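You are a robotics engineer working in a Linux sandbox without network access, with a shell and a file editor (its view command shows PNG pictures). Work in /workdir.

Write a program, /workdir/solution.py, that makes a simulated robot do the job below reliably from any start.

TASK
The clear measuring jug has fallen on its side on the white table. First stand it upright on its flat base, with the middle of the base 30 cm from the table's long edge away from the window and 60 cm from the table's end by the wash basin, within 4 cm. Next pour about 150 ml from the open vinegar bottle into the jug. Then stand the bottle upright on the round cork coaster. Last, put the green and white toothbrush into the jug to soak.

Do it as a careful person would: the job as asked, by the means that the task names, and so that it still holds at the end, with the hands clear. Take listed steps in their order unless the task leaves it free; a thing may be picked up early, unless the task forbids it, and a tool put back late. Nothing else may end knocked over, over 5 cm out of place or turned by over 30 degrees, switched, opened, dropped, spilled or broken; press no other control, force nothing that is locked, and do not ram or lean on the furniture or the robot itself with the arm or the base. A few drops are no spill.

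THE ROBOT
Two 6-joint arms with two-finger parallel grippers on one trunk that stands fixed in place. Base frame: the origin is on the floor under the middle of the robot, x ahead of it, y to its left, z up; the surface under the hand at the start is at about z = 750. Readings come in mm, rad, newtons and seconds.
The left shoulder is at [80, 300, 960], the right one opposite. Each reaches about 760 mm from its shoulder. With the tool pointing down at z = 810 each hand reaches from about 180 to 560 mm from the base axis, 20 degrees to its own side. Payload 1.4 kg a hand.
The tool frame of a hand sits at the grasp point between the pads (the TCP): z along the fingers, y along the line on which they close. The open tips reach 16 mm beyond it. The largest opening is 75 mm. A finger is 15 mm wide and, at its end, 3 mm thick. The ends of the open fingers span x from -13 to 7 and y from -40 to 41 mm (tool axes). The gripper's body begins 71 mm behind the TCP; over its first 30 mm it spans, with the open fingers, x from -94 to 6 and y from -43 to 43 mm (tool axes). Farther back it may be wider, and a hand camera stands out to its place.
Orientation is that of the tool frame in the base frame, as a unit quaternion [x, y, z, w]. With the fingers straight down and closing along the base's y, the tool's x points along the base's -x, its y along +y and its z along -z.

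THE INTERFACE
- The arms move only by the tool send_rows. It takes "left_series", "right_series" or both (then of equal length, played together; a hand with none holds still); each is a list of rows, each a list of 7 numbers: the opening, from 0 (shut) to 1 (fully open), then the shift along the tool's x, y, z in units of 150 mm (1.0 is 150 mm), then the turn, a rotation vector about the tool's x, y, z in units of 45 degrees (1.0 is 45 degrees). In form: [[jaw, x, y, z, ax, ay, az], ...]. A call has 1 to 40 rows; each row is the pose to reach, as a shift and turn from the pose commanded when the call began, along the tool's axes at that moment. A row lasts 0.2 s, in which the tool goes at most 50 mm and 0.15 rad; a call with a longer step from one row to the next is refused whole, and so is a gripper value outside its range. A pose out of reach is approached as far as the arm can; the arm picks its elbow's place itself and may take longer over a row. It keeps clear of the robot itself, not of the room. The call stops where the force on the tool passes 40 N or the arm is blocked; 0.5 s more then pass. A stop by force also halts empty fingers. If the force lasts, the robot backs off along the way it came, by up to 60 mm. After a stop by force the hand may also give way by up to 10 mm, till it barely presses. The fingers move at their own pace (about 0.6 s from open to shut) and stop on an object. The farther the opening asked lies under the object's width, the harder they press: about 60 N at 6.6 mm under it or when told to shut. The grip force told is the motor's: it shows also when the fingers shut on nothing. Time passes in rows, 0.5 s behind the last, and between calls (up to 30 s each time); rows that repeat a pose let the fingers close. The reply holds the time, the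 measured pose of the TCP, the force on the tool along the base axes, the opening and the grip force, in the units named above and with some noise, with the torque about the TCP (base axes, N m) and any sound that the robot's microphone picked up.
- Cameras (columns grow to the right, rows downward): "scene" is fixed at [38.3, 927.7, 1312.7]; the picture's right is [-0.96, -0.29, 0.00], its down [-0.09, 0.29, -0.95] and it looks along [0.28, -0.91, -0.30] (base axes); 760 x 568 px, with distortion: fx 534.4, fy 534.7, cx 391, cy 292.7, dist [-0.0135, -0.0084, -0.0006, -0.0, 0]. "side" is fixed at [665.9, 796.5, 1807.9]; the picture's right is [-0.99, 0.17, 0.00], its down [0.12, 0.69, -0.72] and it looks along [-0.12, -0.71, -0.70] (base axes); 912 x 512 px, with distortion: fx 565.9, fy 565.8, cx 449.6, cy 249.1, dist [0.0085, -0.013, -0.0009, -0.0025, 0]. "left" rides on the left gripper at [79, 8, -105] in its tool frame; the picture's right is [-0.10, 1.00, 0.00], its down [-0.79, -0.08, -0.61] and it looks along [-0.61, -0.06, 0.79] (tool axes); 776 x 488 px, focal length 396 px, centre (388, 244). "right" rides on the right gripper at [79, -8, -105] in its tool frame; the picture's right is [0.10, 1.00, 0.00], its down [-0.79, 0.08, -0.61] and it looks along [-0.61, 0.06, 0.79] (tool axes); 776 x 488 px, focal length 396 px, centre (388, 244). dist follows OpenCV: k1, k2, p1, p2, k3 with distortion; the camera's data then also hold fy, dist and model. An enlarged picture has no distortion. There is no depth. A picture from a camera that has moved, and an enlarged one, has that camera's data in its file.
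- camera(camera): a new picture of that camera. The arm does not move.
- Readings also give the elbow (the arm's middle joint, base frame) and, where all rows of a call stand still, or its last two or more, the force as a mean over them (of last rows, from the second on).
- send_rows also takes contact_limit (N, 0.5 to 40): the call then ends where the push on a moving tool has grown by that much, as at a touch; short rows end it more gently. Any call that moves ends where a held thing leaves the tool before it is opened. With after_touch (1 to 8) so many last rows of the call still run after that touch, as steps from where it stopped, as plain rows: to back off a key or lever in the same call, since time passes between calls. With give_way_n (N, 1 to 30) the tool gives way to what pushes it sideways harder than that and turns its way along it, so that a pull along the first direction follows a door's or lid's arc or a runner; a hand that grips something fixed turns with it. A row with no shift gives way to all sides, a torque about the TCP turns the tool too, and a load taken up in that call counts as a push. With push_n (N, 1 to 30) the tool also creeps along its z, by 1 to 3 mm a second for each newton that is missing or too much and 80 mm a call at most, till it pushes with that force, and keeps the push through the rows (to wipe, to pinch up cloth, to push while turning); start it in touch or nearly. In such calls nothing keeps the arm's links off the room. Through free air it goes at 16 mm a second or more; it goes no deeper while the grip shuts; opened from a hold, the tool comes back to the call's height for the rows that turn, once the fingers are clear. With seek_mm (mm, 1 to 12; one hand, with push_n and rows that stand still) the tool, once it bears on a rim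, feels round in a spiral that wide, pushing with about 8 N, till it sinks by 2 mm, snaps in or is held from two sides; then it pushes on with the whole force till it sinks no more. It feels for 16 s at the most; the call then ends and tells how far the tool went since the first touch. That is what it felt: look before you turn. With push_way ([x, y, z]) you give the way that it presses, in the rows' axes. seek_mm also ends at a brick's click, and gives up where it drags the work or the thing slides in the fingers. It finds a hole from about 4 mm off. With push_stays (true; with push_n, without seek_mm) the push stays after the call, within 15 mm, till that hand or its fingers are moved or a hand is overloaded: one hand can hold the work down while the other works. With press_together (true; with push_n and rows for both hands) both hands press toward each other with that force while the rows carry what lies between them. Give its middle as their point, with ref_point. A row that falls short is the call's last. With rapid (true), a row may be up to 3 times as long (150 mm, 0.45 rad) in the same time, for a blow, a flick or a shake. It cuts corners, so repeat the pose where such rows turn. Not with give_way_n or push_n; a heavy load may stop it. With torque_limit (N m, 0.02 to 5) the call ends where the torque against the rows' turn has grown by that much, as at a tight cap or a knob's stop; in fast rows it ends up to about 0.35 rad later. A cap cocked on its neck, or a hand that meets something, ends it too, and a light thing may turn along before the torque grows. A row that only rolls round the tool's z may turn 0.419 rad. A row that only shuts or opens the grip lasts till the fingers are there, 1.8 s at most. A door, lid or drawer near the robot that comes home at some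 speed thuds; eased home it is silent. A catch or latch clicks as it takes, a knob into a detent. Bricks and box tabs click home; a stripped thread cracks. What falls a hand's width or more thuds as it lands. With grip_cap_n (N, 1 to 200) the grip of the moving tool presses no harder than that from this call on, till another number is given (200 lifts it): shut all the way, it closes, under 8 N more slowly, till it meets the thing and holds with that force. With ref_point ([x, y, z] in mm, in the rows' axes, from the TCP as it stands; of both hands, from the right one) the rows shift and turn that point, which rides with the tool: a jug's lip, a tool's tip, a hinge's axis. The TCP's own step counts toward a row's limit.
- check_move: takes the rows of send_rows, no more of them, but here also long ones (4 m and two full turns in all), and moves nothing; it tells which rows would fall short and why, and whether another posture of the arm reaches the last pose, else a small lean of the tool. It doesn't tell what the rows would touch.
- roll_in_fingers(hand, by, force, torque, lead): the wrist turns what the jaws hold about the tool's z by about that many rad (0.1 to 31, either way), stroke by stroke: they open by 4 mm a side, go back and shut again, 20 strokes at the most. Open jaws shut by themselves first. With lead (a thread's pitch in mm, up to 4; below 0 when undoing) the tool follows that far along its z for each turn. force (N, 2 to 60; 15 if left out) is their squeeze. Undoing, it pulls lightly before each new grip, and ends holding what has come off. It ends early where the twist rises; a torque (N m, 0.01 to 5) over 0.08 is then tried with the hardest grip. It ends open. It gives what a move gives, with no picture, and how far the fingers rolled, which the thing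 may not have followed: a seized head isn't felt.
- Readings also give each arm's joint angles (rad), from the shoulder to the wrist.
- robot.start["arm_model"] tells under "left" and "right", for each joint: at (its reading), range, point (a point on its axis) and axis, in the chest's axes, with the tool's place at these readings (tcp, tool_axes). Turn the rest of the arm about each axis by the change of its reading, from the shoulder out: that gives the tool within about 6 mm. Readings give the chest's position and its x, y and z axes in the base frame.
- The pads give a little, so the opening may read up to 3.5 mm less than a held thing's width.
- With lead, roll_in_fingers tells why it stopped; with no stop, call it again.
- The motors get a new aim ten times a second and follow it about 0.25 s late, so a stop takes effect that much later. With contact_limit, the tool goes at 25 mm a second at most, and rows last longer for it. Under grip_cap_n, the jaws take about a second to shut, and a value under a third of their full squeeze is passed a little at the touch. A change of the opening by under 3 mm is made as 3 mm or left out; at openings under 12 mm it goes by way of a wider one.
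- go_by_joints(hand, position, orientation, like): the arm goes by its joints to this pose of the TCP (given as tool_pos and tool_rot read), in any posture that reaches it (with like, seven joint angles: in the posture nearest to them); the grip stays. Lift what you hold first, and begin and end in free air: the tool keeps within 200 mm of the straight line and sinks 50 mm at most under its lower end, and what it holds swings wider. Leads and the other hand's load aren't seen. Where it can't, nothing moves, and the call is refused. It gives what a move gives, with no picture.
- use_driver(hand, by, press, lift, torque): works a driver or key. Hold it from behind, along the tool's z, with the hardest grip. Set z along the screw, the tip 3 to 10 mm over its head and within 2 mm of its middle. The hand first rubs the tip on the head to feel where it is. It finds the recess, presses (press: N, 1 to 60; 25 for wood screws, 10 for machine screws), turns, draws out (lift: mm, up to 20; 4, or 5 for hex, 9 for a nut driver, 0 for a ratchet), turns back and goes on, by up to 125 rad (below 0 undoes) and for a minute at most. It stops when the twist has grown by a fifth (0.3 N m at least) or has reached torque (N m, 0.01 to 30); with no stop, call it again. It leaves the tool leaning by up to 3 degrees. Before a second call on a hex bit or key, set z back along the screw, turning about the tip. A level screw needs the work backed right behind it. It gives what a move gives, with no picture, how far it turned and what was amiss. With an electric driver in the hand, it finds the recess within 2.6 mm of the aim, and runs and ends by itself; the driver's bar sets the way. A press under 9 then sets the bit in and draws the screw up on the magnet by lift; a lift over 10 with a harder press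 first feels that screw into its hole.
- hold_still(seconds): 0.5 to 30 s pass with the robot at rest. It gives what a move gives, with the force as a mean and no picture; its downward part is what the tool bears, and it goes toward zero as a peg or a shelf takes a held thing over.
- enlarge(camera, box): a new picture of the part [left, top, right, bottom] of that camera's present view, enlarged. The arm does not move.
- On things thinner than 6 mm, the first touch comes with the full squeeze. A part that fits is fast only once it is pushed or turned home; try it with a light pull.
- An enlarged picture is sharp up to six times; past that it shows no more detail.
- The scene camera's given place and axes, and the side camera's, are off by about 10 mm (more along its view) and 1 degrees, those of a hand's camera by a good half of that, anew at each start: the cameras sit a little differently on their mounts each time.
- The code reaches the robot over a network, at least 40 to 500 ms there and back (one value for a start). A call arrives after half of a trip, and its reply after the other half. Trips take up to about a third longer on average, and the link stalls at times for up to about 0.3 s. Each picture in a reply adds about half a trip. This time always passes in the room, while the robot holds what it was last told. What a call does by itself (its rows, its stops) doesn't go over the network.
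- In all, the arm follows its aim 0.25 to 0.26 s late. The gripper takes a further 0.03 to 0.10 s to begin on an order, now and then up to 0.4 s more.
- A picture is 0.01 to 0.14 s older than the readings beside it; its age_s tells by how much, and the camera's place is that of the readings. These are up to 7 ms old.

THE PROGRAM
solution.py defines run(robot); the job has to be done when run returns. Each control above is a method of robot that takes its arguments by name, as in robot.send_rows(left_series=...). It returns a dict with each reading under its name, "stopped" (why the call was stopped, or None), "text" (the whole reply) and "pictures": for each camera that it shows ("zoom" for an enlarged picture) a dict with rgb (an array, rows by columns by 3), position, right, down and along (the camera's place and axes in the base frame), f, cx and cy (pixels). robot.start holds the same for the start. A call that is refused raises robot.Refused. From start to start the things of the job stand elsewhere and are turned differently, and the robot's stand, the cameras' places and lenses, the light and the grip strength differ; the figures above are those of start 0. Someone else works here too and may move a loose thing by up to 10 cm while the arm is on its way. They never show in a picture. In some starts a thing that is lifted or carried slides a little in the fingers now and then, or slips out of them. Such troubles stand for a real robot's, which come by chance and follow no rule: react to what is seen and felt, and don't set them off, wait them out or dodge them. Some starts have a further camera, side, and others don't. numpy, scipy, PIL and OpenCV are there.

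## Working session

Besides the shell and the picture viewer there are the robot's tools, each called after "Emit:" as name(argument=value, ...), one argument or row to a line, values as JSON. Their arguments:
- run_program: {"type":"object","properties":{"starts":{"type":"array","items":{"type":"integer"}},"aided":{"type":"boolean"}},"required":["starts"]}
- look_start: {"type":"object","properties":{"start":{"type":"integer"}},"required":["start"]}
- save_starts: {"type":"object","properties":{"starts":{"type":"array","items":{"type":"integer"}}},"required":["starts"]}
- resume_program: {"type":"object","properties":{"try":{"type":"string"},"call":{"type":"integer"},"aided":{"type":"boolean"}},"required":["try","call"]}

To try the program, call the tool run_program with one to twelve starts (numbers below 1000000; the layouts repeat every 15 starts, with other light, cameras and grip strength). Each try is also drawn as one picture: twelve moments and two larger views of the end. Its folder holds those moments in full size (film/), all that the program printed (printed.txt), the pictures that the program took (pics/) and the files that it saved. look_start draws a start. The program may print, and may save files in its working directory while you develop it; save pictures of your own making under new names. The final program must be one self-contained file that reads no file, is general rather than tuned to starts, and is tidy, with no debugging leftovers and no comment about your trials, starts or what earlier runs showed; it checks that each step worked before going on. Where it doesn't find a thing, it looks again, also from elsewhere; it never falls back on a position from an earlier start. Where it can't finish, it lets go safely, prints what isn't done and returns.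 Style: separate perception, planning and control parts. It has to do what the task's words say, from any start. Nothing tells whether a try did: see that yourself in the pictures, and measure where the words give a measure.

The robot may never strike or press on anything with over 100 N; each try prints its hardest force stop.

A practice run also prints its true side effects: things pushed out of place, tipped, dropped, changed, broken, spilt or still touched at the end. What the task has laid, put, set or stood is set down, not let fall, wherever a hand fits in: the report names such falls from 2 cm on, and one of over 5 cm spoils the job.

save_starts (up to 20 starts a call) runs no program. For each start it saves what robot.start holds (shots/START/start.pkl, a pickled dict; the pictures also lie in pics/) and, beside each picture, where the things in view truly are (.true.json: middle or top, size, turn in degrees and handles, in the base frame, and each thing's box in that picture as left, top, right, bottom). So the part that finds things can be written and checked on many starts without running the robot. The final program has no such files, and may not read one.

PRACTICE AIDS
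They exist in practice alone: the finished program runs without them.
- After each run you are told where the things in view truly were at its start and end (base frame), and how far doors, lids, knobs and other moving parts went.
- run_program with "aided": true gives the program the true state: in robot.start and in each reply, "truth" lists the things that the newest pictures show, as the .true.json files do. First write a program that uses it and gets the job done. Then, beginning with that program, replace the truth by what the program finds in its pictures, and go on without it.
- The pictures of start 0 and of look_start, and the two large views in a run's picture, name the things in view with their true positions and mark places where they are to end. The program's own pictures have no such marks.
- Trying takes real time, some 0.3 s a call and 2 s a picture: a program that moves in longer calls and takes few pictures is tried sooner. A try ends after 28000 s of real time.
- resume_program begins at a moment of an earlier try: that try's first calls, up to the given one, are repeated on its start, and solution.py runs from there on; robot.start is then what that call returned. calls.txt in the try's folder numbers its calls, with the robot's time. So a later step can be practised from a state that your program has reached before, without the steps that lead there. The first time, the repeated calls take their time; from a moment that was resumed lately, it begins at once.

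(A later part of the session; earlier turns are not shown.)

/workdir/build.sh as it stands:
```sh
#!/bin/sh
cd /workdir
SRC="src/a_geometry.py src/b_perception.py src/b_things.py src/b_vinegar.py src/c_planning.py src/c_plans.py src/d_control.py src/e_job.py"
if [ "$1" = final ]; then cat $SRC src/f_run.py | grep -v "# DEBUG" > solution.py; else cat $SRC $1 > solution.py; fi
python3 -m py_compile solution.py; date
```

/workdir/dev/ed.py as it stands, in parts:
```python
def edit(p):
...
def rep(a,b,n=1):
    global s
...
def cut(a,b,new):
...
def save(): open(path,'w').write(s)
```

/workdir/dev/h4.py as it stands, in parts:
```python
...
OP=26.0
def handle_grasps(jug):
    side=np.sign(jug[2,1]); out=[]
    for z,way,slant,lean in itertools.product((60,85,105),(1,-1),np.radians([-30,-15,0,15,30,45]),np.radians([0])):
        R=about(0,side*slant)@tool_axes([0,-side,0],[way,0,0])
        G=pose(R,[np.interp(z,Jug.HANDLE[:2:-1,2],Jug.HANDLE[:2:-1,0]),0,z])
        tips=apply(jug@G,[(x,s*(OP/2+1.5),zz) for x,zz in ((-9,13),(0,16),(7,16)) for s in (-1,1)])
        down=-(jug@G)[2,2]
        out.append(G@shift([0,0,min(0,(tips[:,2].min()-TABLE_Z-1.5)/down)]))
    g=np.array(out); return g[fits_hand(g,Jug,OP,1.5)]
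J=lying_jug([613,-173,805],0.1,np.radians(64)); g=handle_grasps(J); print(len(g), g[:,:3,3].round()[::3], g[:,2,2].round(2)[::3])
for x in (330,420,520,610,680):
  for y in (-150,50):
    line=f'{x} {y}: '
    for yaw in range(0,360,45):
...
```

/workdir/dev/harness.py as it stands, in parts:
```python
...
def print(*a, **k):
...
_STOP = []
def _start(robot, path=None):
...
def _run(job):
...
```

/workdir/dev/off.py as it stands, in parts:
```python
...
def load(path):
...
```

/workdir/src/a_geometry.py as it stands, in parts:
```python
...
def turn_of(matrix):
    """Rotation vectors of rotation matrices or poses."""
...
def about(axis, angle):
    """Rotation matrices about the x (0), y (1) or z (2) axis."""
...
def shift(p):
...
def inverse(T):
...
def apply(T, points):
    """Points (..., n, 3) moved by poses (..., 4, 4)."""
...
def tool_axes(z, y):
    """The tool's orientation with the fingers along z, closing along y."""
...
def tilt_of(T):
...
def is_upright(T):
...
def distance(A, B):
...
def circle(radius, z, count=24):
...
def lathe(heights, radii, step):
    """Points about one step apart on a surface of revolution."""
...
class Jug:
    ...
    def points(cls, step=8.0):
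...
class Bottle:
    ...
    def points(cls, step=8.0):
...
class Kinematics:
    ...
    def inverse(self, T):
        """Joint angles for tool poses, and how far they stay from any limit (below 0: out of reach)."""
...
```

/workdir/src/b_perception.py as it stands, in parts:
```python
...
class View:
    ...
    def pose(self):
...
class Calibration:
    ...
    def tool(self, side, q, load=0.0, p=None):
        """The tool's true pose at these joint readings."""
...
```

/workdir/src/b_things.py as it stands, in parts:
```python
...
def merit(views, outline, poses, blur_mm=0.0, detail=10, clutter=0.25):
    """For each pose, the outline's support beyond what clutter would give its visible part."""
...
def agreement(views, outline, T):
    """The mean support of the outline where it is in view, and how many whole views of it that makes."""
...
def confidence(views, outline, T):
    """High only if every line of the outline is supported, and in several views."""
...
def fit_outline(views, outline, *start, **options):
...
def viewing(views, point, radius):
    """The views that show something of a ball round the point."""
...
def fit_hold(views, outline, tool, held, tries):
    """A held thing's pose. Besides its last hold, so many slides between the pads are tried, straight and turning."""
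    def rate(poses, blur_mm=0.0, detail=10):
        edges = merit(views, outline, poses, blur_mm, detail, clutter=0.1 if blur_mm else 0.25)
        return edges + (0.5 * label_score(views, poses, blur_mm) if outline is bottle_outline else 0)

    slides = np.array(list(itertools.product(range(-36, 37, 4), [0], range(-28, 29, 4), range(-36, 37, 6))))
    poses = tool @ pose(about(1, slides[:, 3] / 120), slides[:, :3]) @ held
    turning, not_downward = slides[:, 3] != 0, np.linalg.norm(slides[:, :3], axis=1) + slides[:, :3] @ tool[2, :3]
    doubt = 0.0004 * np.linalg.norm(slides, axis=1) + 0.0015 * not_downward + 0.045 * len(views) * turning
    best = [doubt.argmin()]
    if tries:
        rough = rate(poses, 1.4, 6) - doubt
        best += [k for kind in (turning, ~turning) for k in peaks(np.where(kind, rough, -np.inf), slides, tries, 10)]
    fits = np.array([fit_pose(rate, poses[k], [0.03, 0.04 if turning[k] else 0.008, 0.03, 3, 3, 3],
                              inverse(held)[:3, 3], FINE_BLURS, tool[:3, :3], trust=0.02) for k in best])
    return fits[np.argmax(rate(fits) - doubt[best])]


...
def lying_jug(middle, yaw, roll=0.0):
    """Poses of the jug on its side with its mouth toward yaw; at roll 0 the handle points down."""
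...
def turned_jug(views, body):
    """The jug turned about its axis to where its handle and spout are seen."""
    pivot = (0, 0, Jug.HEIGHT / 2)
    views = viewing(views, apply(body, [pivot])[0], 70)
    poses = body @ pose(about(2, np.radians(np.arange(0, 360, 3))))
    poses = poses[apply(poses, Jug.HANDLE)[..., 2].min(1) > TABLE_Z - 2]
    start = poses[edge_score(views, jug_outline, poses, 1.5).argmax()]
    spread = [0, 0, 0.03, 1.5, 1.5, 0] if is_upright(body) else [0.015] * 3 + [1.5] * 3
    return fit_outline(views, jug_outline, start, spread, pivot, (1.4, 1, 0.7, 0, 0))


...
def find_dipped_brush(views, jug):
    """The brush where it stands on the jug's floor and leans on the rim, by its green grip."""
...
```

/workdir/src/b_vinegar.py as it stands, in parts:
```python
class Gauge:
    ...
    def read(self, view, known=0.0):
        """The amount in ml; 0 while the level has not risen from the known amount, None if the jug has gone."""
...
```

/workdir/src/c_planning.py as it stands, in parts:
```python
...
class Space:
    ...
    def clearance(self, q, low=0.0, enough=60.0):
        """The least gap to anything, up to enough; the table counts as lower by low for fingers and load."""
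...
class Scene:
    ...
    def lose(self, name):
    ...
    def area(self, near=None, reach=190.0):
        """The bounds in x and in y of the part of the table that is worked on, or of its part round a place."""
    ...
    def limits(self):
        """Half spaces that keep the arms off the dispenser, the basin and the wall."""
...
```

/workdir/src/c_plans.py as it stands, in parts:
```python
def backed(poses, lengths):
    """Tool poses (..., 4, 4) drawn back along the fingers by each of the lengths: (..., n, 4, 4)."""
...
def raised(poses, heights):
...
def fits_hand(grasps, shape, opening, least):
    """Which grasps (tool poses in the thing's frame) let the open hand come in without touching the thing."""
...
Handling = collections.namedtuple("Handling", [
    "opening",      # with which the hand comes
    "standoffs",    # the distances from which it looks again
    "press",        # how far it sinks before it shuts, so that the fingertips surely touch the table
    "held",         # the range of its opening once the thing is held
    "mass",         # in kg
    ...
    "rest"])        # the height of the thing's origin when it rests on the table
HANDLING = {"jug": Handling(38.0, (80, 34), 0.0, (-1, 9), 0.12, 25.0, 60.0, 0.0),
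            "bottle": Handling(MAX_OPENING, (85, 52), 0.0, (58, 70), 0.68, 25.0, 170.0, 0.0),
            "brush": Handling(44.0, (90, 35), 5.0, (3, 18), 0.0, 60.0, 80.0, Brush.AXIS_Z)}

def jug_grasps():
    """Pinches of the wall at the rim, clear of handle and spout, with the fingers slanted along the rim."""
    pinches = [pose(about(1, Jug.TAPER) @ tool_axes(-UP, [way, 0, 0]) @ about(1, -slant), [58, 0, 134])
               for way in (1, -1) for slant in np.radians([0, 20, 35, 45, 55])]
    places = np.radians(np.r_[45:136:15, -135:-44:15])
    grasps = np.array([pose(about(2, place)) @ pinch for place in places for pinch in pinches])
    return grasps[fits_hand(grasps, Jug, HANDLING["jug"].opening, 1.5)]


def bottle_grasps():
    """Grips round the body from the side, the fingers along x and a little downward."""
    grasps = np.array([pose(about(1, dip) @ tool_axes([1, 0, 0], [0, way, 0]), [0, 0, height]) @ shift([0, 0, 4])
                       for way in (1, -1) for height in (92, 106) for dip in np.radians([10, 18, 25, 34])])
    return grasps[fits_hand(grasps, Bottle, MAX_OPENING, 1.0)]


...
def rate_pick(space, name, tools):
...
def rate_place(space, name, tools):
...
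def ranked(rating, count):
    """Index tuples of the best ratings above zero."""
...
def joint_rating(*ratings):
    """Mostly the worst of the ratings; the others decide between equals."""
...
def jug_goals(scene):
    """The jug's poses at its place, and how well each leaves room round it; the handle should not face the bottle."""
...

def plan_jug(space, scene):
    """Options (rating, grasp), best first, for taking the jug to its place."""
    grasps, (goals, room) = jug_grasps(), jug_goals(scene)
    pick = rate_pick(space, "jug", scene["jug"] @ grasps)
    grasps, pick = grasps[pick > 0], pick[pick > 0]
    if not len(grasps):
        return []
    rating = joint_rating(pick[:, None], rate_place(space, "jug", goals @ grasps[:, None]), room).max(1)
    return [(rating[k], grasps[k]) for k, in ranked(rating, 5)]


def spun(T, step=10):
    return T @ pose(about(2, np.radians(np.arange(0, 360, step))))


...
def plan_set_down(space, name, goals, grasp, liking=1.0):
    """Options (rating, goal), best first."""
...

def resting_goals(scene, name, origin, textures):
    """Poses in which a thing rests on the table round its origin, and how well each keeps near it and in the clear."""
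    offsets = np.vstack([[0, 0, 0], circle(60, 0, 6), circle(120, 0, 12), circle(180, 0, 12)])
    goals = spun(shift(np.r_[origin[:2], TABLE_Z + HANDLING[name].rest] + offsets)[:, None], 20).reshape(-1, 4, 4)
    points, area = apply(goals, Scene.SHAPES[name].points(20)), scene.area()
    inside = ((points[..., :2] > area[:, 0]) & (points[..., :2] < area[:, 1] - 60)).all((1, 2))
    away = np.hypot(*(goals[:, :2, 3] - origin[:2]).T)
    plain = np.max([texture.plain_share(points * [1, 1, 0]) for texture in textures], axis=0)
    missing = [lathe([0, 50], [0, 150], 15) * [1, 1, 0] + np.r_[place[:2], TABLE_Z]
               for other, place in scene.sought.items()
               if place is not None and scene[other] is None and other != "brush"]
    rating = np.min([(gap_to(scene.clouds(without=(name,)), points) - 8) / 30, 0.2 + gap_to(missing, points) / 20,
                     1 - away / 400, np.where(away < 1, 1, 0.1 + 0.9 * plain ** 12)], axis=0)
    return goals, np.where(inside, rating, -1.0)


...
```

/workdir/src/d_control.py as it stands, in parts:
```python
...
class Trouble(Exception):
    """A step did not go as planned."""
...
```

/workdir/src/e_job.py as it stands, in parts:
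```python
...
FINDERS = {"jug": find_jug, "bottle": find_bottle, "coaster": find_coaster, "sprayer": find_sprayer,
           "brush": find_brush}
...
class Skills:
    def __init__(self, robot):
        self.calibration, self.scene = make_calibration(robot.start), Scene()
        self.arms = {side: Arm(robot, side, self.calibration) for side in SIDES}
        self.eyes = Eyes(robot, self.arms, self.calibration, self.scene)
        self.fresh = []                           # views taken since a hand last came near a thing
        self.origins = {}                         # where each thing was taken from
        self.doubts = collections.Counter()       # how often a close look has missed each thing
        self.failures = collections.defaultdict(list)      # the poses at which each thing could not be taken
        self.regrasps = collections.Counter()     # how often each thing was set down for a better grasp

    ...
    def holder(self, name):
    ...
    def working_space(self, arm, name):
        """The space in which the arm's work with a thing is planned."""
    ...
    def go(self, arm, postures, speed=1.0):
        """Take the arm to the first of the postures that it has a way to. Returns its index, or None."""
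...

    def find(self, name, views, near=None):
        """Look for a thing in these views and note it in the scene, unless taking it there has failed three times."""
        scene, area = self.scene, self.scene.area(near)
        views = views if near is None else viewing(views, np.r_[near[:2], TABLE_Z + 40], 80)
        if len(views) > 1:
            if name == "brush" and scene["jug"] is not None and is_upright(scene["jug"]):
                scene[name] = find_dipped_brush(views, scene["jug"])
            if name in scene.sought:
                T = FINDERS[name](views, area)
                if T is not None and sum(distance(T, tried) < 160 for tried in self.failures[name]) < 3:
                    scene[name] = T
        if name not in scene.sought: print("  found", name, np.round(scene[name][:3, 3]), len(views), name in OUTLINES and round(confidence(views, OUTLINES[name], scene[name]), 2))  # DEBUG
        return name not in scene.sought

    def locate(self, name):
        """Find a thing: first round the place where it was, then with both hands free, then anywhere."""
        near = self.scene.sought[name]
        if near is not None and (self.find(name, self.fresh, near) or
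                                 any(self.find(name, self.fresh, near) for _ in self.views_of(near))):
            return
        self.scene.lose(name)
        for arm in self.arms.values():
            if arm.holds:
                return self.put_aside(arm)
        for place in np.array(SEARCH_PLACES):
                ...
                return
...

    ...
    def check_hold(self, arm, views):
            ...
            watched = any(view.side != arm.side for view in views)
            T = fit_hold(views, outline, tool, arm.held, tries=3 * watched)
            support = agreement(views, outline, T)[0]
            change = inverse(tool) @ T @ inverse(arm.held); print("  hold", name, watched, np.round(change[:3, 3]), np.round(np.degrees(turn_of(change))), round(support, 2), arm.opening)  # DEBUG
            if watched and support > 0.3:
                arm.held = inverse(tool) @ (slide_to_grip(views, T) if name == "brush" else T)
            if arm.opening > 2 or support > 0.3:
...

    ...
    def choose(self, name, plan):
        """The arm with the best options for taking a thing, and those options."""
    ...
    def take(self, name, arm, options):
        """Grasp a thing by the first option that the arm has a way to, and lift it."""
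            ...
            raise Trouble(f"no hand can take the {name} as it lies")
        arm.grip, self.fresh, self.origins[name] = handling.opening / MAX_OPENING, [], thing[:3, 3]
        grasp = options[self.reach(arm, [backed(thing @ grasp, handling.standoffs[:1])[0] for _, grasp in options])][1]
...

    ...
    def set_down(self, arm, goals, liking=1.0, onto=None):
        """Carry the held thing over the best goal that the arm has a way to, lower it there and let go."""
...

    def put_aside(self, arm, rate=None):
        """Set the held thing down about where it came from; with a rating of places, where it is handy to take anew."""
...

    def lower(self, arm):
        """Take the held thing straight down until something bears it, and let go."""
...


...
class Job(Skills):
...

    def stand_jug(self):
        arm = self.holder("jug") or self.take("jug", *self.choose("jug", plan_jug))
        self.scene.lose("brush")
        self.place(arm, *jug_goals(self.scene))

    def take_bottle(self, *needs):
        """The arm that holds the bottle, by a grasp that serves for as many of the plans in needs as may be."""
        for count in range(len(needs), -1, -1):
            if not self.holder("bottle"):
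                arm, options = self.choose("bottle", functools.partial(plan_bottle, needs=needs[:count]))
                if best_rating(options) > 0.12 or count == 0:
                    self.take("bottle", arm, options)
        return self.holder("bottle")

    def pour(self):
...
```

```bash
cd /workdir; cat > dev/h6.py <<'E'
exec(open('/workdir/dev/off.py').read())
for run in sorted(glob.glob('runs/02[89]*/')+glob.glob('runs/03[0-6]*/')):
    for f in sorted(glob.glob(run+'views/*.pkl'))[15:24]:
        try: v,poses,arms=load(f)
        except Exception: continue
        P,held,holds=arms[v.side]
        if holds!='jug': continue
        ang=np.arange(-36,37,3); Ts=P@pose(about(1,np.radians(ang)))@held
        t=time.process_time()
        fits=[fit_outline([v],jug_outline,T,[0.03,0.02,0.03,3,3,3],inverse(held)[:3,3],FINE_BLURS,P[:3,:3],trust=0.02) for T in Ts[::2]]
        m=merit([v],jug_outline,np.array(fits))
        T=fit_hold([v],jug_outline,P,held,3); ch=inverse(P)@T@inverse(held)
        print(run[5:-1],f[-8:-4],v.opening,'best',ang[::2][m.argmax()],(m*100).round().astype(int),'| fit_hold',ch[:3,3].round(),np.degrees(turn_of(ch)).round(),round(agreement([v],jug_outline,T)[0],2),flush=True)
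        break
E
time python3 dev/h6.py
```

```text
028_start23 0069 4.6 best 0 [ 4  3  4  8  9 10 15  8  4  6  3  2  2] | fit_hold [-1.  2.  3.] [-2. -0. -4.] 0.6
028_start25 0072 4.8 best 6 [-1 -1  3  2  3  9 16 17  6  7  4  3  3] | fit_hold [-7. -1.  5.] [3. 0. 2.] 0.54
028_start28 0071 5.8 best 0 [-5 -2 -2  0  4  5  8  3  0  0 -5 -2  0] | fit_hold [ 1. -1. -0.] [ 2. -1. -0.] 0.45
028_start29 0069 5.7 best 0 [-3 -4 -1 -2 -2  3 10  1 -2 -2 -2 -2 -2] | fit_hold [-0.  0.  2.] [ 2. -1. -1.] 0.44
028_start30 0070 5.8 best -6 [ 4  4  5  6 12 13 11  7  6  4  8  7  7] | fit_hold [-3.  1.  5.] [1. 0. 1.] 0.54
029_start31 0069 5.1 best 0 [ 0  1  0  1  7  7 11  5  5  6  3  1  2] | fit_hold [1. 1. 1.] [1. 0. 1.] 0.52
029_start32 0069 5.5 best 0 [ 2  3  1  1  2  3  6  4  1  1  0 -1  1] | fit_hold [-7.  1.  6.] [ 2. -0.  2.] 0.45
029_start33 0071 5.2 best 0 [ 1  3  2  4  2  5 12  8  4  3  3  4  2] | fit_hold [-1.  1.  0.] [ 1.  0. -0.] 0.47
029_start38 0069 5.3 best -6 [-1  2  0  3  7 14 11  9  4  1  1  1 -1] | fit_hold [-7.  0. 11.] [ 3. -0.  2.] 0.53
029_start44 0069 6.0 best 0 [-3 -1  0 -1 -2  5 12  4  0 -1 -1  0  0] | fit_hold [0. 1. 1.] [ 2. -0. -1.] 0.47
030_start34 0073 4.6 best -6 [ 3  3  4  3  5 13 12 13 12  7  4  5  4] | fit_hold [-7. -1.  7.] [ 5. -1.  2.] 0.65
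030_start35 0069 5.0 best 6 [-3 -2 -3  0 -1  3 12 16  3  1 -1 -2 -2] | fit_hold [-3. -1.  0.] [ 0. -0.  0.] 0.48
030_start37 0071 5.5 best 0 [-3 -2 -2 -2 -1  0  4 -1  0 -1 -4 -2 -2] | fit_hold [1. 2. 1.] [-0. -1. -1.] 0.34
030_start47 0070 5.9 best 0 [ 3  2  3  2  3  5 10  6  2  2  0  0  0] | fit_hold [-2.  2.  1.] [ 3. -0.  1.] 0.5
031_start36 0071 5.3 best -6 [-2 -2  0  3  8 19 15  8  1  1  1  3  2] | fit_hold [ 1.  2. -2.] [ 0. -0. -2.] 0.56
031_start39 0073 5.2 best 6 [-8 -6 -4 -3  0  2  9 10  4  4  0  1  0] | fit_hold [-1.  1. -1.] [-1.  0. -1.] 0.47
031_start40 0069 4.8 best 0 [ 2  3  4  4  5 11 17 12 11  6  6  4  2] | fit_hold [-0.  1.  2.] [-0. -1. -1.] 0.58
031_start41 0071 5.0 best 6 [-7 -6 -3 -7 -2  1 15 15  3 -3 -2 -1 -2] | fit_hold [-3.  1.  1.] [ 1.  1. -1.] 0.48
031_start42 0069 5.4 best 0 [ 5  5  6  5  7 12 21 13  5  5  3  3  0] | fit_hold [-2.  2.  1.] [ 1.  0. -1.] 0.68
035_start102 0073 4.7 best -18 [ 3  5 19 24 13  8  7  7  7  6  8  5  1] | fit_hold [-5. -0.  7.] [  3. -20.   1.] 0.7
036_start104 0069 5.8 best 0 [ 0 -1  0  2 10 13 15  8  6  3 -1  2  2] | fit_hold [-2.  1.  5.] [ 3. -1.  0.] 0.62
036_start45 0069 4.9 best -6 [ 5  9  4  6 11 14 14  8  5  3  3  5  5] | fit_hold [-11.  -2.  16.] [ 6. -1.  2.] 0.56
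036_start46 0069 6.1 best 0 [-2 -3 -4  0  4  6  7  2  2  1  0  0 -1] | fit_hold [-1.  1.  1.] [ 1. -0. -1.] 0.43
036_start48 0069 3.6 best -24 [ 2  5 17 14  5  6  8  6  5  5  6  5  4] | fit_hold [-1.  1.  2.] [ 4. -0. -1.] 0.44
036_start49 0069 4.5 best 6 [ 2  0  4  5  4  9 16 22  7  3  2  1 -1] | fit_hold [-2.  1.  5.] [0. 0. 0.] 0.77
real	0m40.538s
user	0m40.173s
sys	0m0.588s
```

```bash
cd /workdir; grep -h "plans jug" runs/02[8-9]*/log.txt runs/03*/log.txt | sort | uniq -c | sort -k4 | head -40; cat dev/ed.py; cat > /tmp/e1.py <<'E'
exec(open('/workdir/dev/ed.py').read())
edit('b_things.py')
rep('''    poses = poses[apply(poses, Jug.HANDLE)[..., 2].min(1) > TABLE_Z - 2]
''','''    height = apply(poses, Jug.HANDLE)[..., 2].min(1) - TABLE_Z
    poses = poses[(height > -2) & (height < 45)]        # a lying jug rolls until its handle rests on something
''')
rep('''    poses = tool @ pose(about(1, slides[:, 3] / 120), slides[:, :3]) @ held
''','''    poses = tool @ pose(about(1, slides[:, 3] / (72 if outline is jug_outline else 120)), slides[:, :3]) @ held
''')
save()

edit('c_plans.py')
rep('''"jug": Handling(38.0, (80, 34), 0.0, (-1, 9),''','''"jug": Handling(38.0, (80, 34), 0.0, (-1, 13),''')
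rep('''def jug_grasps():
''','''def rim_grasps():
''')
rep('''def bottle_grasps():
''','''def handle_grasps(jug):
    """Grips across the handle of the jug as it lies, no deeper than the table lets the fingertips go."""
    opening, slants = HANDLING["jug"].opening, np.radians(np.arange(-45, 46, 15))
    grasps = np.array([pose(about(0, slant) @ tool_axes([0, side, 0], [way, 0, 0]), [93.5, 0, z])
                       for side, way, slant, z in itertools.product((1, -1), (1, -1), slants, (60, 80, 100))])
    tips = apply(jug @ grasps, list(itertools.product((-9, 7), (-opening / 2 - 2, opening / 2 + 2), [15])))
    back = np.maximum(TABLE_Z + 1 - tips[..., 2].min(1), 0) / np.maximum(-(jug @ grasps)[:, 2, 2], 0.1)
    grasps = (grasps @ shift(-np.outer(back, UP)))[back < 17]
    return grasps[fits_hand(grasps, Jug, opening, 1.5)]


def bottle_grasps():
''')
cut('def plan_jug(space, scene):','def spun(','''def plan_jug(space, scene, goals, liking):
    """Options (rating, grasp), best first, for taking the jug to one of the goals: by the rim, else by the handle."""
    for grasps, worth in ((rim_grasps(), 1.0), (handle_grasps(scene["jug"]), 0.05)):
        pick = rate_pick(space, "jug", scene["jug"] @ grasps)
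        grasps, pick = grasps[pick > 0], pick[pick > 0]
        if len(grasps) and len(goals):
            rating = joint_rating(pick[:, None], rate_place(space, "jug", goals @ grasps[:, None]), liking).max(1)
            if rating.max() > 0:
                return [(worth * rating[k], grasps[k]) for k, in ranked(rating, 5)]
    return []


def rate_jug_places(space, scene, resting):
    """How well the jug can be taken by its rim where it rests in each of the poses."""
    return np.max([rate_pick(space, "jug", resting @ grasp) for grasp in rim_grasps()[::2]], axis=0)


''')
cut('def resting_goals(','    points, area = apply(goals','''def resting_goals(scene, name, origin, textures):
    """Poses in which a thing rests on the table round its first pose, and how well each keeps near and in the clear."""
    place = np.r_[origin[:2, 3], TABLE_Z]
    rests = [shift(HANDLING[name].rest * UP)] + [shift(-place) @ origin] * (name == "jug" and not is_upright(origin))
    offsets = np.vstack([[0, 0, 0], circle(60, 0, 6), circle(120, 0, 12), circle(180, 0, 12)])
    goals = (spun(shift(place + offsets)[:, None], 20)[:, :, None] @ np.array(rests)).reshape(-1, 4, 4)
''')
rep('''    away = np.hypot(*(goals[:, :2, 3] - origin[:2]).T)
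''','''    away = np.hypot(*(goals[:, :2, 3] - place[:2]).T)
''')
rep('''    missing = [lathe([0, 50], [0, 150], 15) * [1, 1, 0] + np.r_[place[:2], TABLE_Z]
               for other, place in scene.sought.items()
               if place is not None and scene[other] is None and other != "brush"]
''','''    missing = [lathe([0, 50], [0, 150], 15) * [1, 1, 0] + np.r_[last[:2], TABLE_Z]
               for other, last in scene.sought.items()
               if last is not None and scene[other] is None and other != "brush"]
''')
rep('''    return goals, np.where(inside, rating, -1.0)
''','''    return goals[inside & (rating > 0)], rating[inside & (rating > 0)]
''')
save()

edit('e_job.py')
rep('''        self.origins = {}                         # where each thing was taken from
''','''        self.origins = {}                         # the pose from which each thing was taken
''')
cut('    def find(self, name, views, near=None):','        if name not in scene.sought: print','''    def find(self, name, views, near=None):
        """Look for a thing in these views, the wider round a place if it is known to have moved, and note it."""
        scene = self.scene
        views = views if near is None else viewing(views, np.r_[near[:2], TABLE_Z + 40], 80)
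        if len(views) > 1:
            if name == "brush" and scene["jug"] is not None and is_upright(scene["jug"]):
                scene[name] = find_dipped_brush(views, scene["jug"])
            if name in scene.sought:
                T = FINDERS[name](views, scene.area(near, 190.0 if name in scene.poses else 290.0))
                if T is not None and self.is_credible(name, views, T):
                    scene[name] = T
''')
rep('''    def locate(self, name):
''','''    def is_credible(self, name, views, T):
        """Not where taking the thing has failed three times; and the clear jug, at a new place, only if well seen."""
        if sum(distance(T, tried) < 160 for tried in self.failures[name]) >= 3:
            return False
        if name != "jug" or name in self.scene.poses and distance(T, self.scene[name]) < 30:
            return True
        return confidence(views, jug_outline, T) > np.interp(len(views), [4, 8], [0.25, 0.19])

    def locate(self, name):
''')
rep('''            T = fit_hold(views, outline, tool, arm.held, tries=3 * watched)
            support = agreement(views, outline, T)[0]
''','''            T = fit_hold(views, outline, tool, arm.held, tries=3 * (watched or name == "jug" and arm.opening > 2))
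            support, swung = agreement(views, outline, T)[0], np.linalg.norm(turn_of(inverse(tool @ arm.held) @ T))
''')
rep('''            if watched and support > 0.3:
''','''            if (watched or name == "jug" and swung > 0.22) and support > 0.3:       # the own camera shows no depth
''')
rep('''self.origins[name] = handling.opening / MAX_OPENING, [], thing[:3, 3]''','''self.origins[name] = handling.opening / MAX_OPENING, [], thing''')
cut('    def put_aside(self, arm, rate=None):','    def lower(self','''    def places_aside(self, name, origin, rate=None):
        """Poses and their liking for a thing round its origin; with a rating of places, where it is handy to take."""
        textures = [view.texture for view in self.calibration.views if view.texture]
        goals, liking = resting_goals(self.scene, name, origin, textures)
        if rate and len(goals):
            self.regrasps[name] += 1
            if self.regrasps[name] > 3:
                raise Trouble(f"there is no good way to hold the {name}")
            handy = [rate(self.working_space(arm, name), self.scene, goals) for arm in self.arms.values()]
            liking = np.minimum(liking, np.max(handy, axis=0))
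        if not (liking > 0).any():
            raise Trouble(f"there is no room to set the {name} down")
        return goals[liking > 0], liking[liking > 0]

    def put_aside(self, arm, rate=None):
        """Set the held thing down about where it came from."""
        self.set_down(arm, *self.places_aside(arm.holds, self.origins[arm.holds], rate))

''')
cut('    def stand_jug(self):','    def take_bottle(','''    def stand_jug(self):
        """Take the jug to its place; where no grasp serves for that, first to a place where it is handier."""
        arm, (goals, liking) = self.holder("jug"), jug_goals(self.scene)
        if arm is None:
            arm, options = self.choose("jug", functools.partial(plan_jug, goals=goals, liking=liking))
            if not options:
                goals, liking = self.places_aside("jug", self.scene["jug"], rate_jug_places)
                arm, options = self.choose("jug", functools.partial(plan_jug, goals=goals, liking=liking))
                return self.set_down(self.take("jug", arm, options), goals, liking)
            self.take("jug", arm, options)
        self.scene.lose("brush")
        self.place(arm, goals, liking)

''')
save()
E
python3 /tmp/e1.py; grep -n "jug_grasps\|origins\|resting_goals" src/*.py; awk 'length>120 && !/DEBUG/ {print FILENAME": "FNR}' src/*.py
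```

```text
     10   plans jug [-1.0, -1.0]
      1   plans jug [1.03, -1.0]
      1   plans jug [1.05, -1.0]
      1   plans jug [1.18, -1.0]
      1   plans jug [1.23, -1.0]
      1   plans jug [1.24, 1.22]
      1   plans jug [1.25, -1.0]
     19   plans jug [1.3, -1.0]
      1   plans jug [1.3, 0.16]
      1   plans jug [1.3, 1.09]
      3   plans jug [1.3, 1.3]
def edit(p):
    global s,path
    path='/workdir/src/'+p; s=open(path).read()
def rep(a,b,n=1):
    global s
    assert s.count(a)==n,(s.count(a),a)
    s=s.replace(a,b)
def cut(a,b,new):
    global s
    i=s.index(a); j=s.index(b,i) if b else len(s); s=s[:i]+new+s[j:]
def save(): open(path,'w').write(s)
src/c_plans.py:226:def resting_goals(scene, name, origin, textures):
src/e_job.py:18:        self.origins = {}                         # the pose from which each thing was taken
src/e_job.py:220:        arm.grip, self.fresh, self.origins[name] = handling.opening / MAX_OPENING, [], thing
src/e_job.py:282:        goals, liking = resting_goals(self.scene, name, origin, textures)
src/e_job.py:295:        self.set_down(arm, *self.places_aside(arm.holds, self.origins[arm.holds], rate))
src/e_job.py:506:            if name in scene.sought and (name != "brush" or name in self.origins or self.undone()[0][0] == name):
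```

```bash
cd /workdir; cat > dev/h4.py <<'E'
exec(open('/workdir/dev/off.py').read())
import io,contextlib
job,_=load('runs/036_start48/cp_56.pkl'); sc=job.scene
def study(J):
    sc['jug']=J; job.regrasps.clear(); t=time.process_time()
    with contextlib.redirect_stdout(io.StringIO()):
        goals,liking=jug_goals(sc); arm,o=job.choose('jug',functools.partial(plan_jug,goals=goals,liking=liking)); kind='goal'
        if not o:
            try: goals,liking=job.places_aside('jug',J,rate_jug_places)
            except Trouble as e: return str(e)
            arm,o=job.choose('jug',functools.partial(plan_jug,goals=goals,liking=liking)); kind='aside'
    if not o: return 'none %d goals %.0fs'%(len(goals),time.process_time()-t)
    g=o[0][1]; G=plan_set_down(job.working_space(arm,'jug'),'jug',goals,g,liking)[0][1]
    return f"{kind} {arm.side} {'handle' if g[0,3]>85 else 'rim'} {o[0][0]:.2f} -> {G[:3,3].round()} {G[:3,2].round(1)} n{len(goals)} {time.process_time()-t:.0f}s"
for x,y,yaw,roll in [(605,-165,6,-64),(605,-165,6,64),(634,30,0,64),(634,30,0,-64),(520,50,0,64),(520,-150,0,-64),(420,-150,0,-64),(610,50,315,-64),(610,50,45,64),(520,50,45,-64)]:
    print(x,y,yaw,roll,study(lying_jug([x,y,805],np.radians(yaw),np.radians(roll))),flush=True)
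import resource; print(resource.getrusage(0).ru_maxrss>>10)
E
time python3 dev/h4.py
```

```text
605 -165 6 -64 none 288 goals 19s
605 -165 6 64 aside right handle 0.03 -> [473. -69. 800.] [0.1 1.  0.1] n292 19s
634 30 0 64 aside left handle 0.00 -> [406. 120. 800.] [ 0.5 -0.9  0.1] n293 21s
634 30 0 -64 none 289 goals 20s
520 50 0 64 aside left handle 0.02 -> [344. 110. 800.] [ 0.2 -1.   0.1] n447 35s
520 -150 0 -64 none 469 goals 34s
420 -150 0 -64 none 567 goals 44s
610 50 315 -64 aside right handle 0.03 -> [455. 161. 800.] [ 0.7 -0.7  0.1] n227 17s
610 50 45 64 aside right handle 0.02 -> [455. -61. 800.] [0.1 1.  0.1] n319 22s
520 50 45 -64 none 474 goals 35s
154
real	4m28.201s
user	4m27.263s
sys	0m0.636s
```

```bash
cd /workdir; cat > dev/h7.py <<'E'
exec(open('/workdir/dev/off.py').read())
job,_=load('runs/036_start48/cp_56.pkl'); sc=job.scene
print(job.arms['left'].kinematics.low,job.arms['left'].kinematics.high, job.arms['left'].kinematics.links, sc.limits())
x,y,yaw,roll=map(float,sys.argv[1:5])
sc['jug']=J=lying_jug([x,y,805],np.radians(yaw),np.radians(roll)); g=handle_grasps(J)
for a in job.arms.values():
    sp=job.working_space(a,'jug')
    for G in g[::1]:
        if abs(G[2,3]-80)>12: continue
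        T=J@G; P=np.concatenate([backed(T,(80,0)),raised(T,[50])]); q,sl=a.kinematics.inverse(P)
        print(a.side,G[:3,3].round(),'z',T[:3,2].round(2),'x',T[:3,0].round(1),'slack',sl.round(2),'gap',sp.clearance(q,25).round(),q[1].round(2))
E
python3 dev/h7.py 605 -165 6 -64
```

```text
[-2.58 -1.54  0.03 -1.54  0.03 -2.06] [3.02 2.06 3.05 1.54 3.11 2.06] [np.float64(20.000249998437518), np.float64(264.0358309017925), np.float64(252.2518780901343), np.float64(74.03465311486761)] [[  1.    -0.01   0.   659.55]
 [  0.01   1.     0.   797.44]
 [ -0.01  -1.    -0.   602.56]]
left [ 94. -12.  72.] z [-0.69  0.24 -0.68] x [ 0.7  0.4 -0.6] slack [-0.64 -0.57 -0.63] gap [-8. -1. -1.] [ 0.76  1.56  0.24  2.11  1.26 -2.2 ]
left [ 94. -10.  90.] z [-0.69  0.24 -0.68] x [ 0.7  0.4 -0.6] slack [-0.64 -0.58 -0.63] gap [-13.  -6.  -6.] [ 0.75  1.56  0.24  2.11  1.27 -2.21]
left [ 94. -11.  86.] z [-0.48  0.33 -0.81] x [ 0.9  0.3 -0.4] slack [-0.51 -0.44 -0.5 ] gap [5. 7. 7.] [ 0.79  1.54  0.24  1.98  1.46 -2.14]
left [ 94. -11.  83.] z [-0.24  0.4  -0.88] x [ 1.   0.2 -0.2] slack [-0.39 -0.31 -0.37] gap [23.  5. 20.] [ 0.84  1.53  0.24  1.85  1.66 -2.1 ]
left [ 94. -11.  80.] z [ 0.02  0.44 -0.9 ] x [1.  0.1 0.1] slack [-0.3 -0.3 -0.3] gap [41.  7. 33.] [ 0.88  1.53  0.24  1.72  1.87 -2.08]
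left [ 94. -12.  77.] z [ 0.27  0.45 -0.85] x [ 1.  -0.   0.3] slack [-0.3 -0.3 -0.3] gap [57. 14. 45.] [ 0.93  1.55  0.24  1.58  2.08 -2.1 ]
left [ 94. -13.  72.] z [ 0.51  0.44 -0.74] x [ 0.9 -0.1  0.5] slack [-0.3 -0.3 -0.3] gap [48.  8. 42.] [ 0.96  1.58  0.24  1.4   2.3  -2.15]
left [ 94. -12.  87.] z [-0.48  0.33 -0.81] x [-0.9 -0.3  0.4] slack [-0.48 -0.41 -0.46] gap [-17. -16. -16.] [0.71 1.58 0.24 1.95 1.51 0.93]
left [ 94. -11.  83.] z [-0.24  0.4  -0.88] x [-1.  -0.2  0.2] slack [-0.36 -0.3  -0.34] gap [-0. -4. -4.] [0.75 1.55 0.24 1.82 1.7  0.97]
left [ 94. -11.  80.] z [ 0.02  0.44 -0.9 ] x [-1.  -0.1 -0.1] slack [-0.3 -0.3 -0.3] gap [18.  4.  9.] [0.8  1.53 0.24 1.7  1.9  0.97]
left [ 94. -12.  77.] z [ 0.27  0.45 -0.85] x [-1.   0.  -0.3] slack [-0.3 -0.3 -0.3] gap [36.  3. 23.] [0.85 1.52 0.24 1.57 2.1  0.96]
left [ 94. -12.  73.] z [ 0.51  0.44 -0.74] x [-0.9  0.1 -0.5] slack [-0.3 -0.3 -0.3] gap [46.  8. 36.] [0.89 1.53 0.24 1.4  2.31 0.9 ]
left [ 94. -11.  69.] z [ 0.71  0.39 -0.59] x [-0.7  0.2 -0.7] slack [-0.3 -0.3 -0.3] gap [34.  9. 43.] [0.93 1.55 0.24 1.16 2.5  0.77]
left [94. -9. 91.] z [ 0.71  0.39 -0.59] x [-0.7  0.2 -0.7] slack [-0.3 -0.3 -0.3] gap [34.  9. 41.] [0.91 1.55 0.24 1.13 2.5  0.73]
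left [94.  0. 80.] z [ 0.69 -0.24  0.68] x [-0.7 -0.4  0.6] slack [-0.3 -0.3 -0.3] gap [-163. -119.  -93.] [ 0.8   2.13  0.24 -1.61  1.9   2.17]
left [94.  0. 80.] z [ 0.48 -0.33  0.81] x [-0.9 -0.3  0.4] slack [-0.32 -0.3  -0.3 ] gap [-164. -120.  -94.] [ 0.74  2.13  0.24 -1.75  1.65  2.18]
left [94.  0. 80.] z [ 0.24 -0.4   0.88] x [-1.  -0.2  0.2] slack [-0.46 -0.36 -0.3 ] gap [-154. -112.  -88.] [ 0.69  2.12  0.24 -1.89  1.42  2.23]
left [94.  0. 80.] z [-0.02 -0.44  0.9 ] x [-1.  -0.1 -0.1] slack [-0.61 -0.51 -0.46] gap [-135.  -98.  -74.] [ 0.66  2.09  0.24 -2.05  1.2   2.31]
left [94.  0. 80.] z [-0.27 -0.45  0.85] x [-1.   0.  -0.3] slack [-0.79 -0.69 -0.64] gap [-108.  -78.  -54.] [ 0.63  2.04  0.24 -2.23  1.02  2.44]
left [94.  0. 80.] z [ 0.48 -0.33  0.81] x [ 0.9  0.3 -0.4] slack [-0.33 -0.3  -0.3 ] gap [-160. -113.  -85.] [ 0.85  2.12  0.24 -1.75  1.71 -1.05]
left [94.  0. 80.] z [ 0.24 -0.4   0.88] x [ 1.   0.2 -0.2] slack [-0.47 -0.36 -0.31] gap [-164. -120.  -94.] [ 0.79  2.14  0.24 -1.9   1.46 -1.  ]
left [94.  0. 80.] z [-0.02 -0.44  0.9 ] x [1.  0.1 0.1] slack [-0.63 -0.53 -0.47] gap [-156. -118.  -94.] [ 0.74  2.13  0.24 -2.06  1.23 -0.92]
left [94.  0. 80.] z [-0.27 -0.45  0.85] x [ 1.  -0.   0.3] slack [-0.82 -0.72 -0.66] gap [-138. -108.  -84.] [ 0.69  2.11  0.24 -2.25  1.02 -0.78]
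left [94.  0. 80.] z [-0.51 -0.44  0.74] x [ 0.9 -0.1  0.5] slack [-1.06 -0.96 -0.91] gap [-111.  -90.  -66.] [ 0.65  2.07  0.24 -2.49  0.86 -0.58]
left [94.  0. 80.] z [-0.71 -0.39  0.59] x [ 0.7 -0.2  0.7] slack [-1.34 -1.25 -1.2 ] gap [-76. -63. -50.] [ 0.63  2.01  0.24 -2.79  0.75 -0.32]
right [ 94. -12.  72.] z [-0.69  0.24 -0.68] x [ 0.7  0.4 -0.6] slack [-0.68 -0.66 -0.67] gap [-36. -42. -40.] [-0.02  1.56  0.24  2.13  1.34  2.72]
right [ 94. -10.  90.] z [-0.69  0.24 -0.68] x [ 0.7  0.4 -0.6] slack [-0.67 -0.66 -0.67] gap [-36. -41. -40.] [-0.01  1.56  0.24  2.13  1.34  2.72]
right [ 94. -11.  86.] z [-0.48  0.33 -0.81] x [ 0.9  0.3 -0.4] slack [-0.68 -0.72 -0.72] gap [-41. -38. -36.] [-0.03  1.52  0.24  1.93  1.25  2.77]
right [ 94. -11.  83.] z [-0.24  0.4  -0.88] x [ 1.   0.2 -0.2] slack [-0.74 -0.79 -0.79] gap [-34. -44. -39.] [-0.05  1.5   0.24  1.69  1.17  2.85]
right [ 94. -11.  80.] z [ 0.02  0.44 -0.9 ] x [1.  0.1 0.1] slack [-0.82 -0.9  -0.9 ] gap [-63. -64. -64.] [-0.06  1.26  0.74  1.16  1.11  2.96]
right [ 94. -12.  77.] z [ 0.27  0.45 -0.85] x [ 1.  -0.   0.3] slack [-0.94 -1.03 -1.03] gap [-26. -41. -28.] [-0.06  0.98  1.39  0.5   1.08  3.09]
right [ 94. -13.  72.] z [ 0.51  0.44 -0.74] x [ 0.9 -0.1  0.5] slack [-1.07 -0.98 -0.98] gap [-30. -40. -39.] [-0.05  0.89  1.76 -0.09  1.09 -3.04]
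right [ 94. -12.  87.] z [-0.48  0.33 -0.81] x [-0.9 -0.3  0.4] slack [-0.42 -0.32 -0.4 ] gap [-38. -34. -34.] [ 0.01  1.57  0.24  1.86  1.23 -0.33]
right [ 94. -11.  83.] z [-0.24  0.4  -0.88] x [-1.  -0.2  0.2] slack [-0.3 -0.3 -0.3] gap [-37. -40. -43.] [-0.01  1.53  0.24  1.64  1.16 -0.25]
right [ 94. -11.  80.] z [ 0.02  0.44 -0.9 ] x [-1.  -0.1 -0.1] slack [-0.3 -0.3 -0.3] gap [-41. -53. -49.] [-0.03  1.5   0.24  1.4   1.11 -0.16]
right [ 94. -12.  77.] z [ 0.27  0.45 -0.85] x [-1.   0.  -0.3] slack [-0.08 -0.3  -0.3 ] gap [-52. -71. -64.] [-0.05  1.49  0.24  1.12  1.08 -0.04]
right [ 94. -12.  73.] z [ 0.51  0.44 -0.74] x [-0.9  0.1 -0.5] slack [0.91 0.72 0.67] gap [-24. -39. -18.] [-0.06  1.02  1.26  0.28  1.09  0.09]
right [ 94. -11.  69.] z [ 0.71  0.39 -0.59] x [-0.7  0.2 -0.7] slack [1.03 1.09 1.09] gap [-29. -41. -41.] [-0.06  0.9   1.67 -0.3   1.13  0.22]
right [94. -9. 91.] z [ 0.71  0.39 -0.59] x [-0.7  0.2 -0.7] slack [1.04 1.   0.99] gap [-32. -38. -36.] [-0.05  0.96  1.54 -0.23  1.13  0.23]
right [94.  0. 80.] z [ 0.69 -0.24  0.68] x [-0.7 -0.4  0.6] slack [-0.9  -0.84 -0.84] gap [-238. -194. -167.] [ 0.22  2.31  0.24 -1.82  1.97 -2.9 ]
right [94.  0. 80.] z [ 0.48 -0.33  0.81] x [-0.9 -0.3  0.4] slack [-1.03 -0.96 -0.96] gap [-218. -180. -154.] [ 0.23  2.28  0.24 -2.07  2.02 -3.02]
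right [94.  0. 80.] z [ 0.24 -0.4   0.88] x [-1.  -0.2  0.2] slack [-1.01 -1.08 -1.08] gap [-192. -159. -134.] [ 0.22  2.23  0.24 -2.3   2.03  3.14]
right [94.  0. 80.] z [-0.02 -0.44  0.9 ] x [-1.  -0.1 -0.1] slack [-1.08 -0.99 -0.96] gap [-161. -133. -108.] [ 0.21  2.17  0.24 -2.53  2.01  3.02]
right [94.  0. 80.] z [-0.27 -0.45  0.85] x [-1.   0.  -0.3] slack [-1.27 -1.2  -1.14] gap [-126. -104.  -78.] [ 0.19  2.1   0.24 -2.73  1.98  2.93]
right [94.  0. 80.] z [ 0.48 -0.33  0.81] x [ 0.9  0.3 -0.4] slack [-0.72 -0.57 -0.5 ] gap [-239. -198. -171.] [ 0.21  2.33  0.24 -2.1   2.01  0.14]
right [94.  0. 80.] z [ 0.24 -0.4   0.88] x [ 1.   0.2 -0.2] slack [-0.96 -0.83 -0.77] gap [-219. -186. -160.] [ 0.22  2.29  0.24 -2.37  2.03 -0.  ]
right [94.  0. 80.] z [-0.02 -0.44  0.9 ] x [1.  0.1 0.1] slack [-1.17 -1.08 -1.02] gap [-192. -166. -141.] [ 0.23  2.25  0.24 -2.61  2.01 -0.14]
right [94.  0. 80.] z [-0.27 -0.45  0.85] x [ 1.  -0.   0.3] slack [-1.36 -1.3  -1.24] gap [-161. -142. -117.] [ 0.22  2.19  0.24 -2.83  1.96 -0.25]
right [94.  0. 80.] z [-0.51 -0.44  0.74] x [ 0.9 -0.1  0.5] slack [-1.54 -1.5  -1.44] gap [-127. -114.  -88.] [ 0.21  2.12  0.24 -3.03  1.9  -0.33]
right [94.  0. 80.] z [-0.71 -0.39  0.59] x [ 0.7 -0.2  0.7] slack [-1.7  -1.68 -1.62] gap [-101.  -94.  -67.] [ 0.19  2.05  0.24 -3.22  1.82 -0.39]
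```

```bash
cd /workdir; cat > dev/h8.py <<'E'
exec(open('/workdir/dev/off.py').read())
import io,contextlib
for run in sorted(glob.glob('runs/029*/')+glob.glob('runs/03[016]*/')):
    try:
        S=pickle.load(open(run+'sends.pkl','rb')); job,_=load(sorted(glob.glob(run+'cp_*.pkl'),key=lambda f:int(f.split('_')[-1][:-4]))[0])
    except Exception: continue
    held=None
    for f in sorted(glob.glob(run+'views/*.pkl'))[15:24]:
        v,poses,arms=load(f)
        if arms[v.side][2]=='jug': held=arms[v.side][1]; n0=int(f[-8:-4]); side=v.side; break
    if held is None: continue
    out=[]
    for n,sd,ld,q0,c0,c,q,stop,F,M,op in S:
        if n0<n<n0+4 and sd==side and len(c)>8:
            P=job.calibration.tool(sd,c,ld)@held; low=apply(P,Jug.points(20))[...,2].min(1)-750
            out+=[f'{l:.0f}/{t:.0f}' for l,t in zip(low[::4],np.degrees(tilt_of(P))[::4])]
    print(run[5:-1],' '.join(out))
E
python3 dev/h8.py
```

```text
029_start31 74/81 78/74 81/63 93/53 86/40 47/25 42/12 49/1
029_start32 70/85 70/79 67/70 68/61 74/51 79/47 82/38 66/26 60/14 60/4
029_start33 69/85 62/74 64/61 85/47 57/32 45/17 52/3
029_start38 72/86 115/81 92/69 75/57 68/44 69/37 66/36 77/27 95/15 70/8 61/3 55/2
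029_start44 71/85 68/77 65/66 70/55 83/43 96/36 98/36 75/27 64/19 58/11 56/4 55/2
030_start34 69/87 68/82 63/74 62/65 67/55 75/49 78/49 75/40 60/29 54/18 57/7 62/3
030_start35 74/86 71/79 67/70 68/60 75/50 86/46 84/37 69/25 63/14 65/4
030_start37 82/85 125/77 96/65 76/53 66/42 71/40 65/31 65/20 65/10 71/2
030_start47 72/86 72/80 69/71 68/62 74/52 79/47 83/38 66/26 59/15 60/4
031_start36 69/82 68/76 64/69 66/60 74/51 78/49 78/40 62/27 57/15 61/4
031_start39 68/85 63/78 59/68 61/58 72/48 79/44 78/35 67/24 63/14 66/4
031_start40 74/87 67/78 60/67 66/56 84/44 57/29 53/16 52/4
031_start41 69/86 65/78 62/68 67/57 80/47 84/46 76/36 65/24 62/13 66/3
031_start42 74/85 73/79 69/70 72/59 83/48 79/36 64/23 62/9 65/3
036_start104 73/85 88/77 78/66 65/56 62/46 66/36 58/35 79/27 98/18 77/11 61/6 53/1
036_start45 70/86 64/78 60/67 68/56 91/44 70/31 59/17 62/4
036_start46 62/81 53/70 63/56 68/42 46/27 42/13 50/1
036_start48 70/85 63/74 65/60 85/47 57/32 45/17 53/3
036_start49 61/87 74/84 70/79 63/72 58/65 56/57 57/49 52/49 64/41 54/31 48/22 49/14 54/6 59/1
```

```bash
cd /workdir; cat > dev/h9.py <<'E'
exec(open('/workdir/dev/off.py').read())
run='runs/036_start48/'; S=pickle.load(open(run+'sends.pkl','rb')); job,_=load(run+'cp_56.pkl')
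v,poses,arms=load(run+'views/0069.pkl'); P0,held,_=arms['left']
T=fit_hold([v],jug_outline,P0,held,3); h2=inverse(P0)@T; print(np.degrees(turn_of(h2@inverse(held))), agreement([v],jug_outline,T), np.degrees(tilt_of(T)), apply(T,[(14,0,72)]))
for n,sd,ld,q0,c0,c,q,stop,F,M,op in S:
    if n in (70,71):
        P=job.calibration.tool(sd,c,ld); print(n,len(c),stop,job.calibration.tool(sd,q,ld)[:3,3].round(),F)
        if n==70 or len(c)>3:
          for k in range(len(c)):
            pts=apply(P[k]@h2,Jug.points(10)); i=pts[:,2].argmin()
            print(k+1,P[k,:3,3].round(),'tilt %.0f'%np.degrees(tilt_of(P[k]@h2)),'lowest',pts[i].round(),'base',(P[k]@h2)[:3,3].round())
E
python3 dev/h9.py
```

```text
[ -0.28 -22.37  -4.45] (np.float64(0.6059285854811707), np.float64(0.5416666666666666)) 65.00275234937064 [[ 361.21 -150.79  830.56]]
71 27 stopped in row 16 (left hand): the held thing left the tool; the commanded pose is now the measured one [ 430. -103.  995.] [-1.2, 1.5, -1.8]
1 [ 324. -185.  917.] tilt 66 lowest [ 412. -142.  777.] base [ 433. -146.  822.]
2 [ 329. -184.  923.] tilt 64 lowest [ 414. -144.  779.] base [ 435. -147.  824.]
3 [ 338. -180.  927.] tilt 62 lowest [ 415. -145.  779.] base [ 439. -145.  823.]
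4 [ 347. -176.  932.] tilt 59 lowest [ 417. -146.  779.] base [ 442. -144.  822.]
5 [ 356. -172.  937.] tilt 57 lowest [ 418. -138.  780.] base [ 446. -142.  821.]
6 [ 365. -167.  943.] tilt 54 lowest [ 419. -139.  782.] base [ 448. -141.  822.]
7 [ 374. -162.  950.] tilt 52 lowest [ 419. -141.  785.] base [ 450. -140.  824.]
8 [ 382. -156.  957.] tilt 49 lowest [ 420. -133.  789.] base [ 452. -139.  826.]
9 [ 390. -151.  965.] tilt 47 lowest [ 420. -135.  794.] base [ 454. -139.  830.]
10 [ 397. -144.  973.] tilt 44 lowest [ 419. -136.  800.] base [ 454. -138.  835.]
11 [ 404. -138.  981.] tilt 42 lowest [ 419. -129.  807.] base [ 455. -137.  841.]
12 [ 411. -131.  991.] tilt 40 lowest [ 418. -130.  816.] base [ 455. -137.  848.]
13 [ 417. -123. 1001.] tilt 38 lowest [ 419. -122.  826.] base [ 455. -135.  857.]
14 [ 423. -115. 1012.] tilt 37 lowest [ 416. -122.  837.] base [ 455. -134.  867.]
15 [ 435. -102. 1000.] tilt 34 lowest [ 420. -104.  826.] base [ 457. -123.  854.]
16 [446. -88. 987.] tilt 30 lowest [419. -93. 815.] base [ 459. -110.  840.]
17 [456. -74. 975.] tilt 27 lowest [418. -83. 805.] base [459. -99. 828.]
18 [465. -60. 969.] tilt 25 lowest [421. -65. 801.] base [460. -88. 822.]
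19 [473. -45. 963.] tilt 23 lowest [425. -48. 798.] base [460. -78. 818.]
20 [481. -31. 958.] tilt 21 lowest [429. -33. 797.] base [460. -68. 814.]
21 [487. -16. 953.] tilt 20 lowest [434. -18. 795.] base [460. -58. 812.]
22 [493.  -1. 949.] tilt 20 lowest [432. -10. 795.] base [459. -48. 812.]
23 [499.  14. 946.] tilt 20 lowest [437.   3. 795.] base [458. -39. 812.]
24 [504.  29. 943.] tilt 21 lowest [443.  14. 796.] base [458. -30. 814.]
25 [507.  41. 941.] tilt 22 lowest [450.  23. 797.] base [457. -23. 816.]
26 [509.  49. 941.] tilt 23 lowest [449.  27. 798.] base [457. -18. 818.]
27 [510.  51. 940.] tilt 24 lowest [458.  29. 799.] base [457. -17. 819.]
```

```bash
cd /workdir; cat > dev/r_handle.py <<'E'
def run(robot):
    global plan_jug, rim_grasps
    job = _start(robot, "/workdir/runs/036_start45/cp_56.pkl")
    _STOP.append("pour")
    plan, rim, calls = plan_jug, rim_grasps, []
    def forced(space, scene, goals, liking):
        global rim_grasps
        calls.append(1)
        if len(calls) <= 2: return []
        if len(calls) <= 4:
            rim_grasps = lambda: rim()[:1] @ shift([0, 0, 900])
            liking *= ~is_upright(goals) * (np.hypot(*(goals[:, :2, 3] - scene["jug"][:2, 3]).T) > 30)
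            try: return plan(space, scene, goals, liking)
            finally: rim_grasps = rim
        return plan(space, scene, goals, liking)
    plan_jug = forced
    _run(job)
E
./build.sh "dev/harness.py dev/r_handle.py"
```

```text
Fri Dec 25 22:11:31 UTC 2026
```

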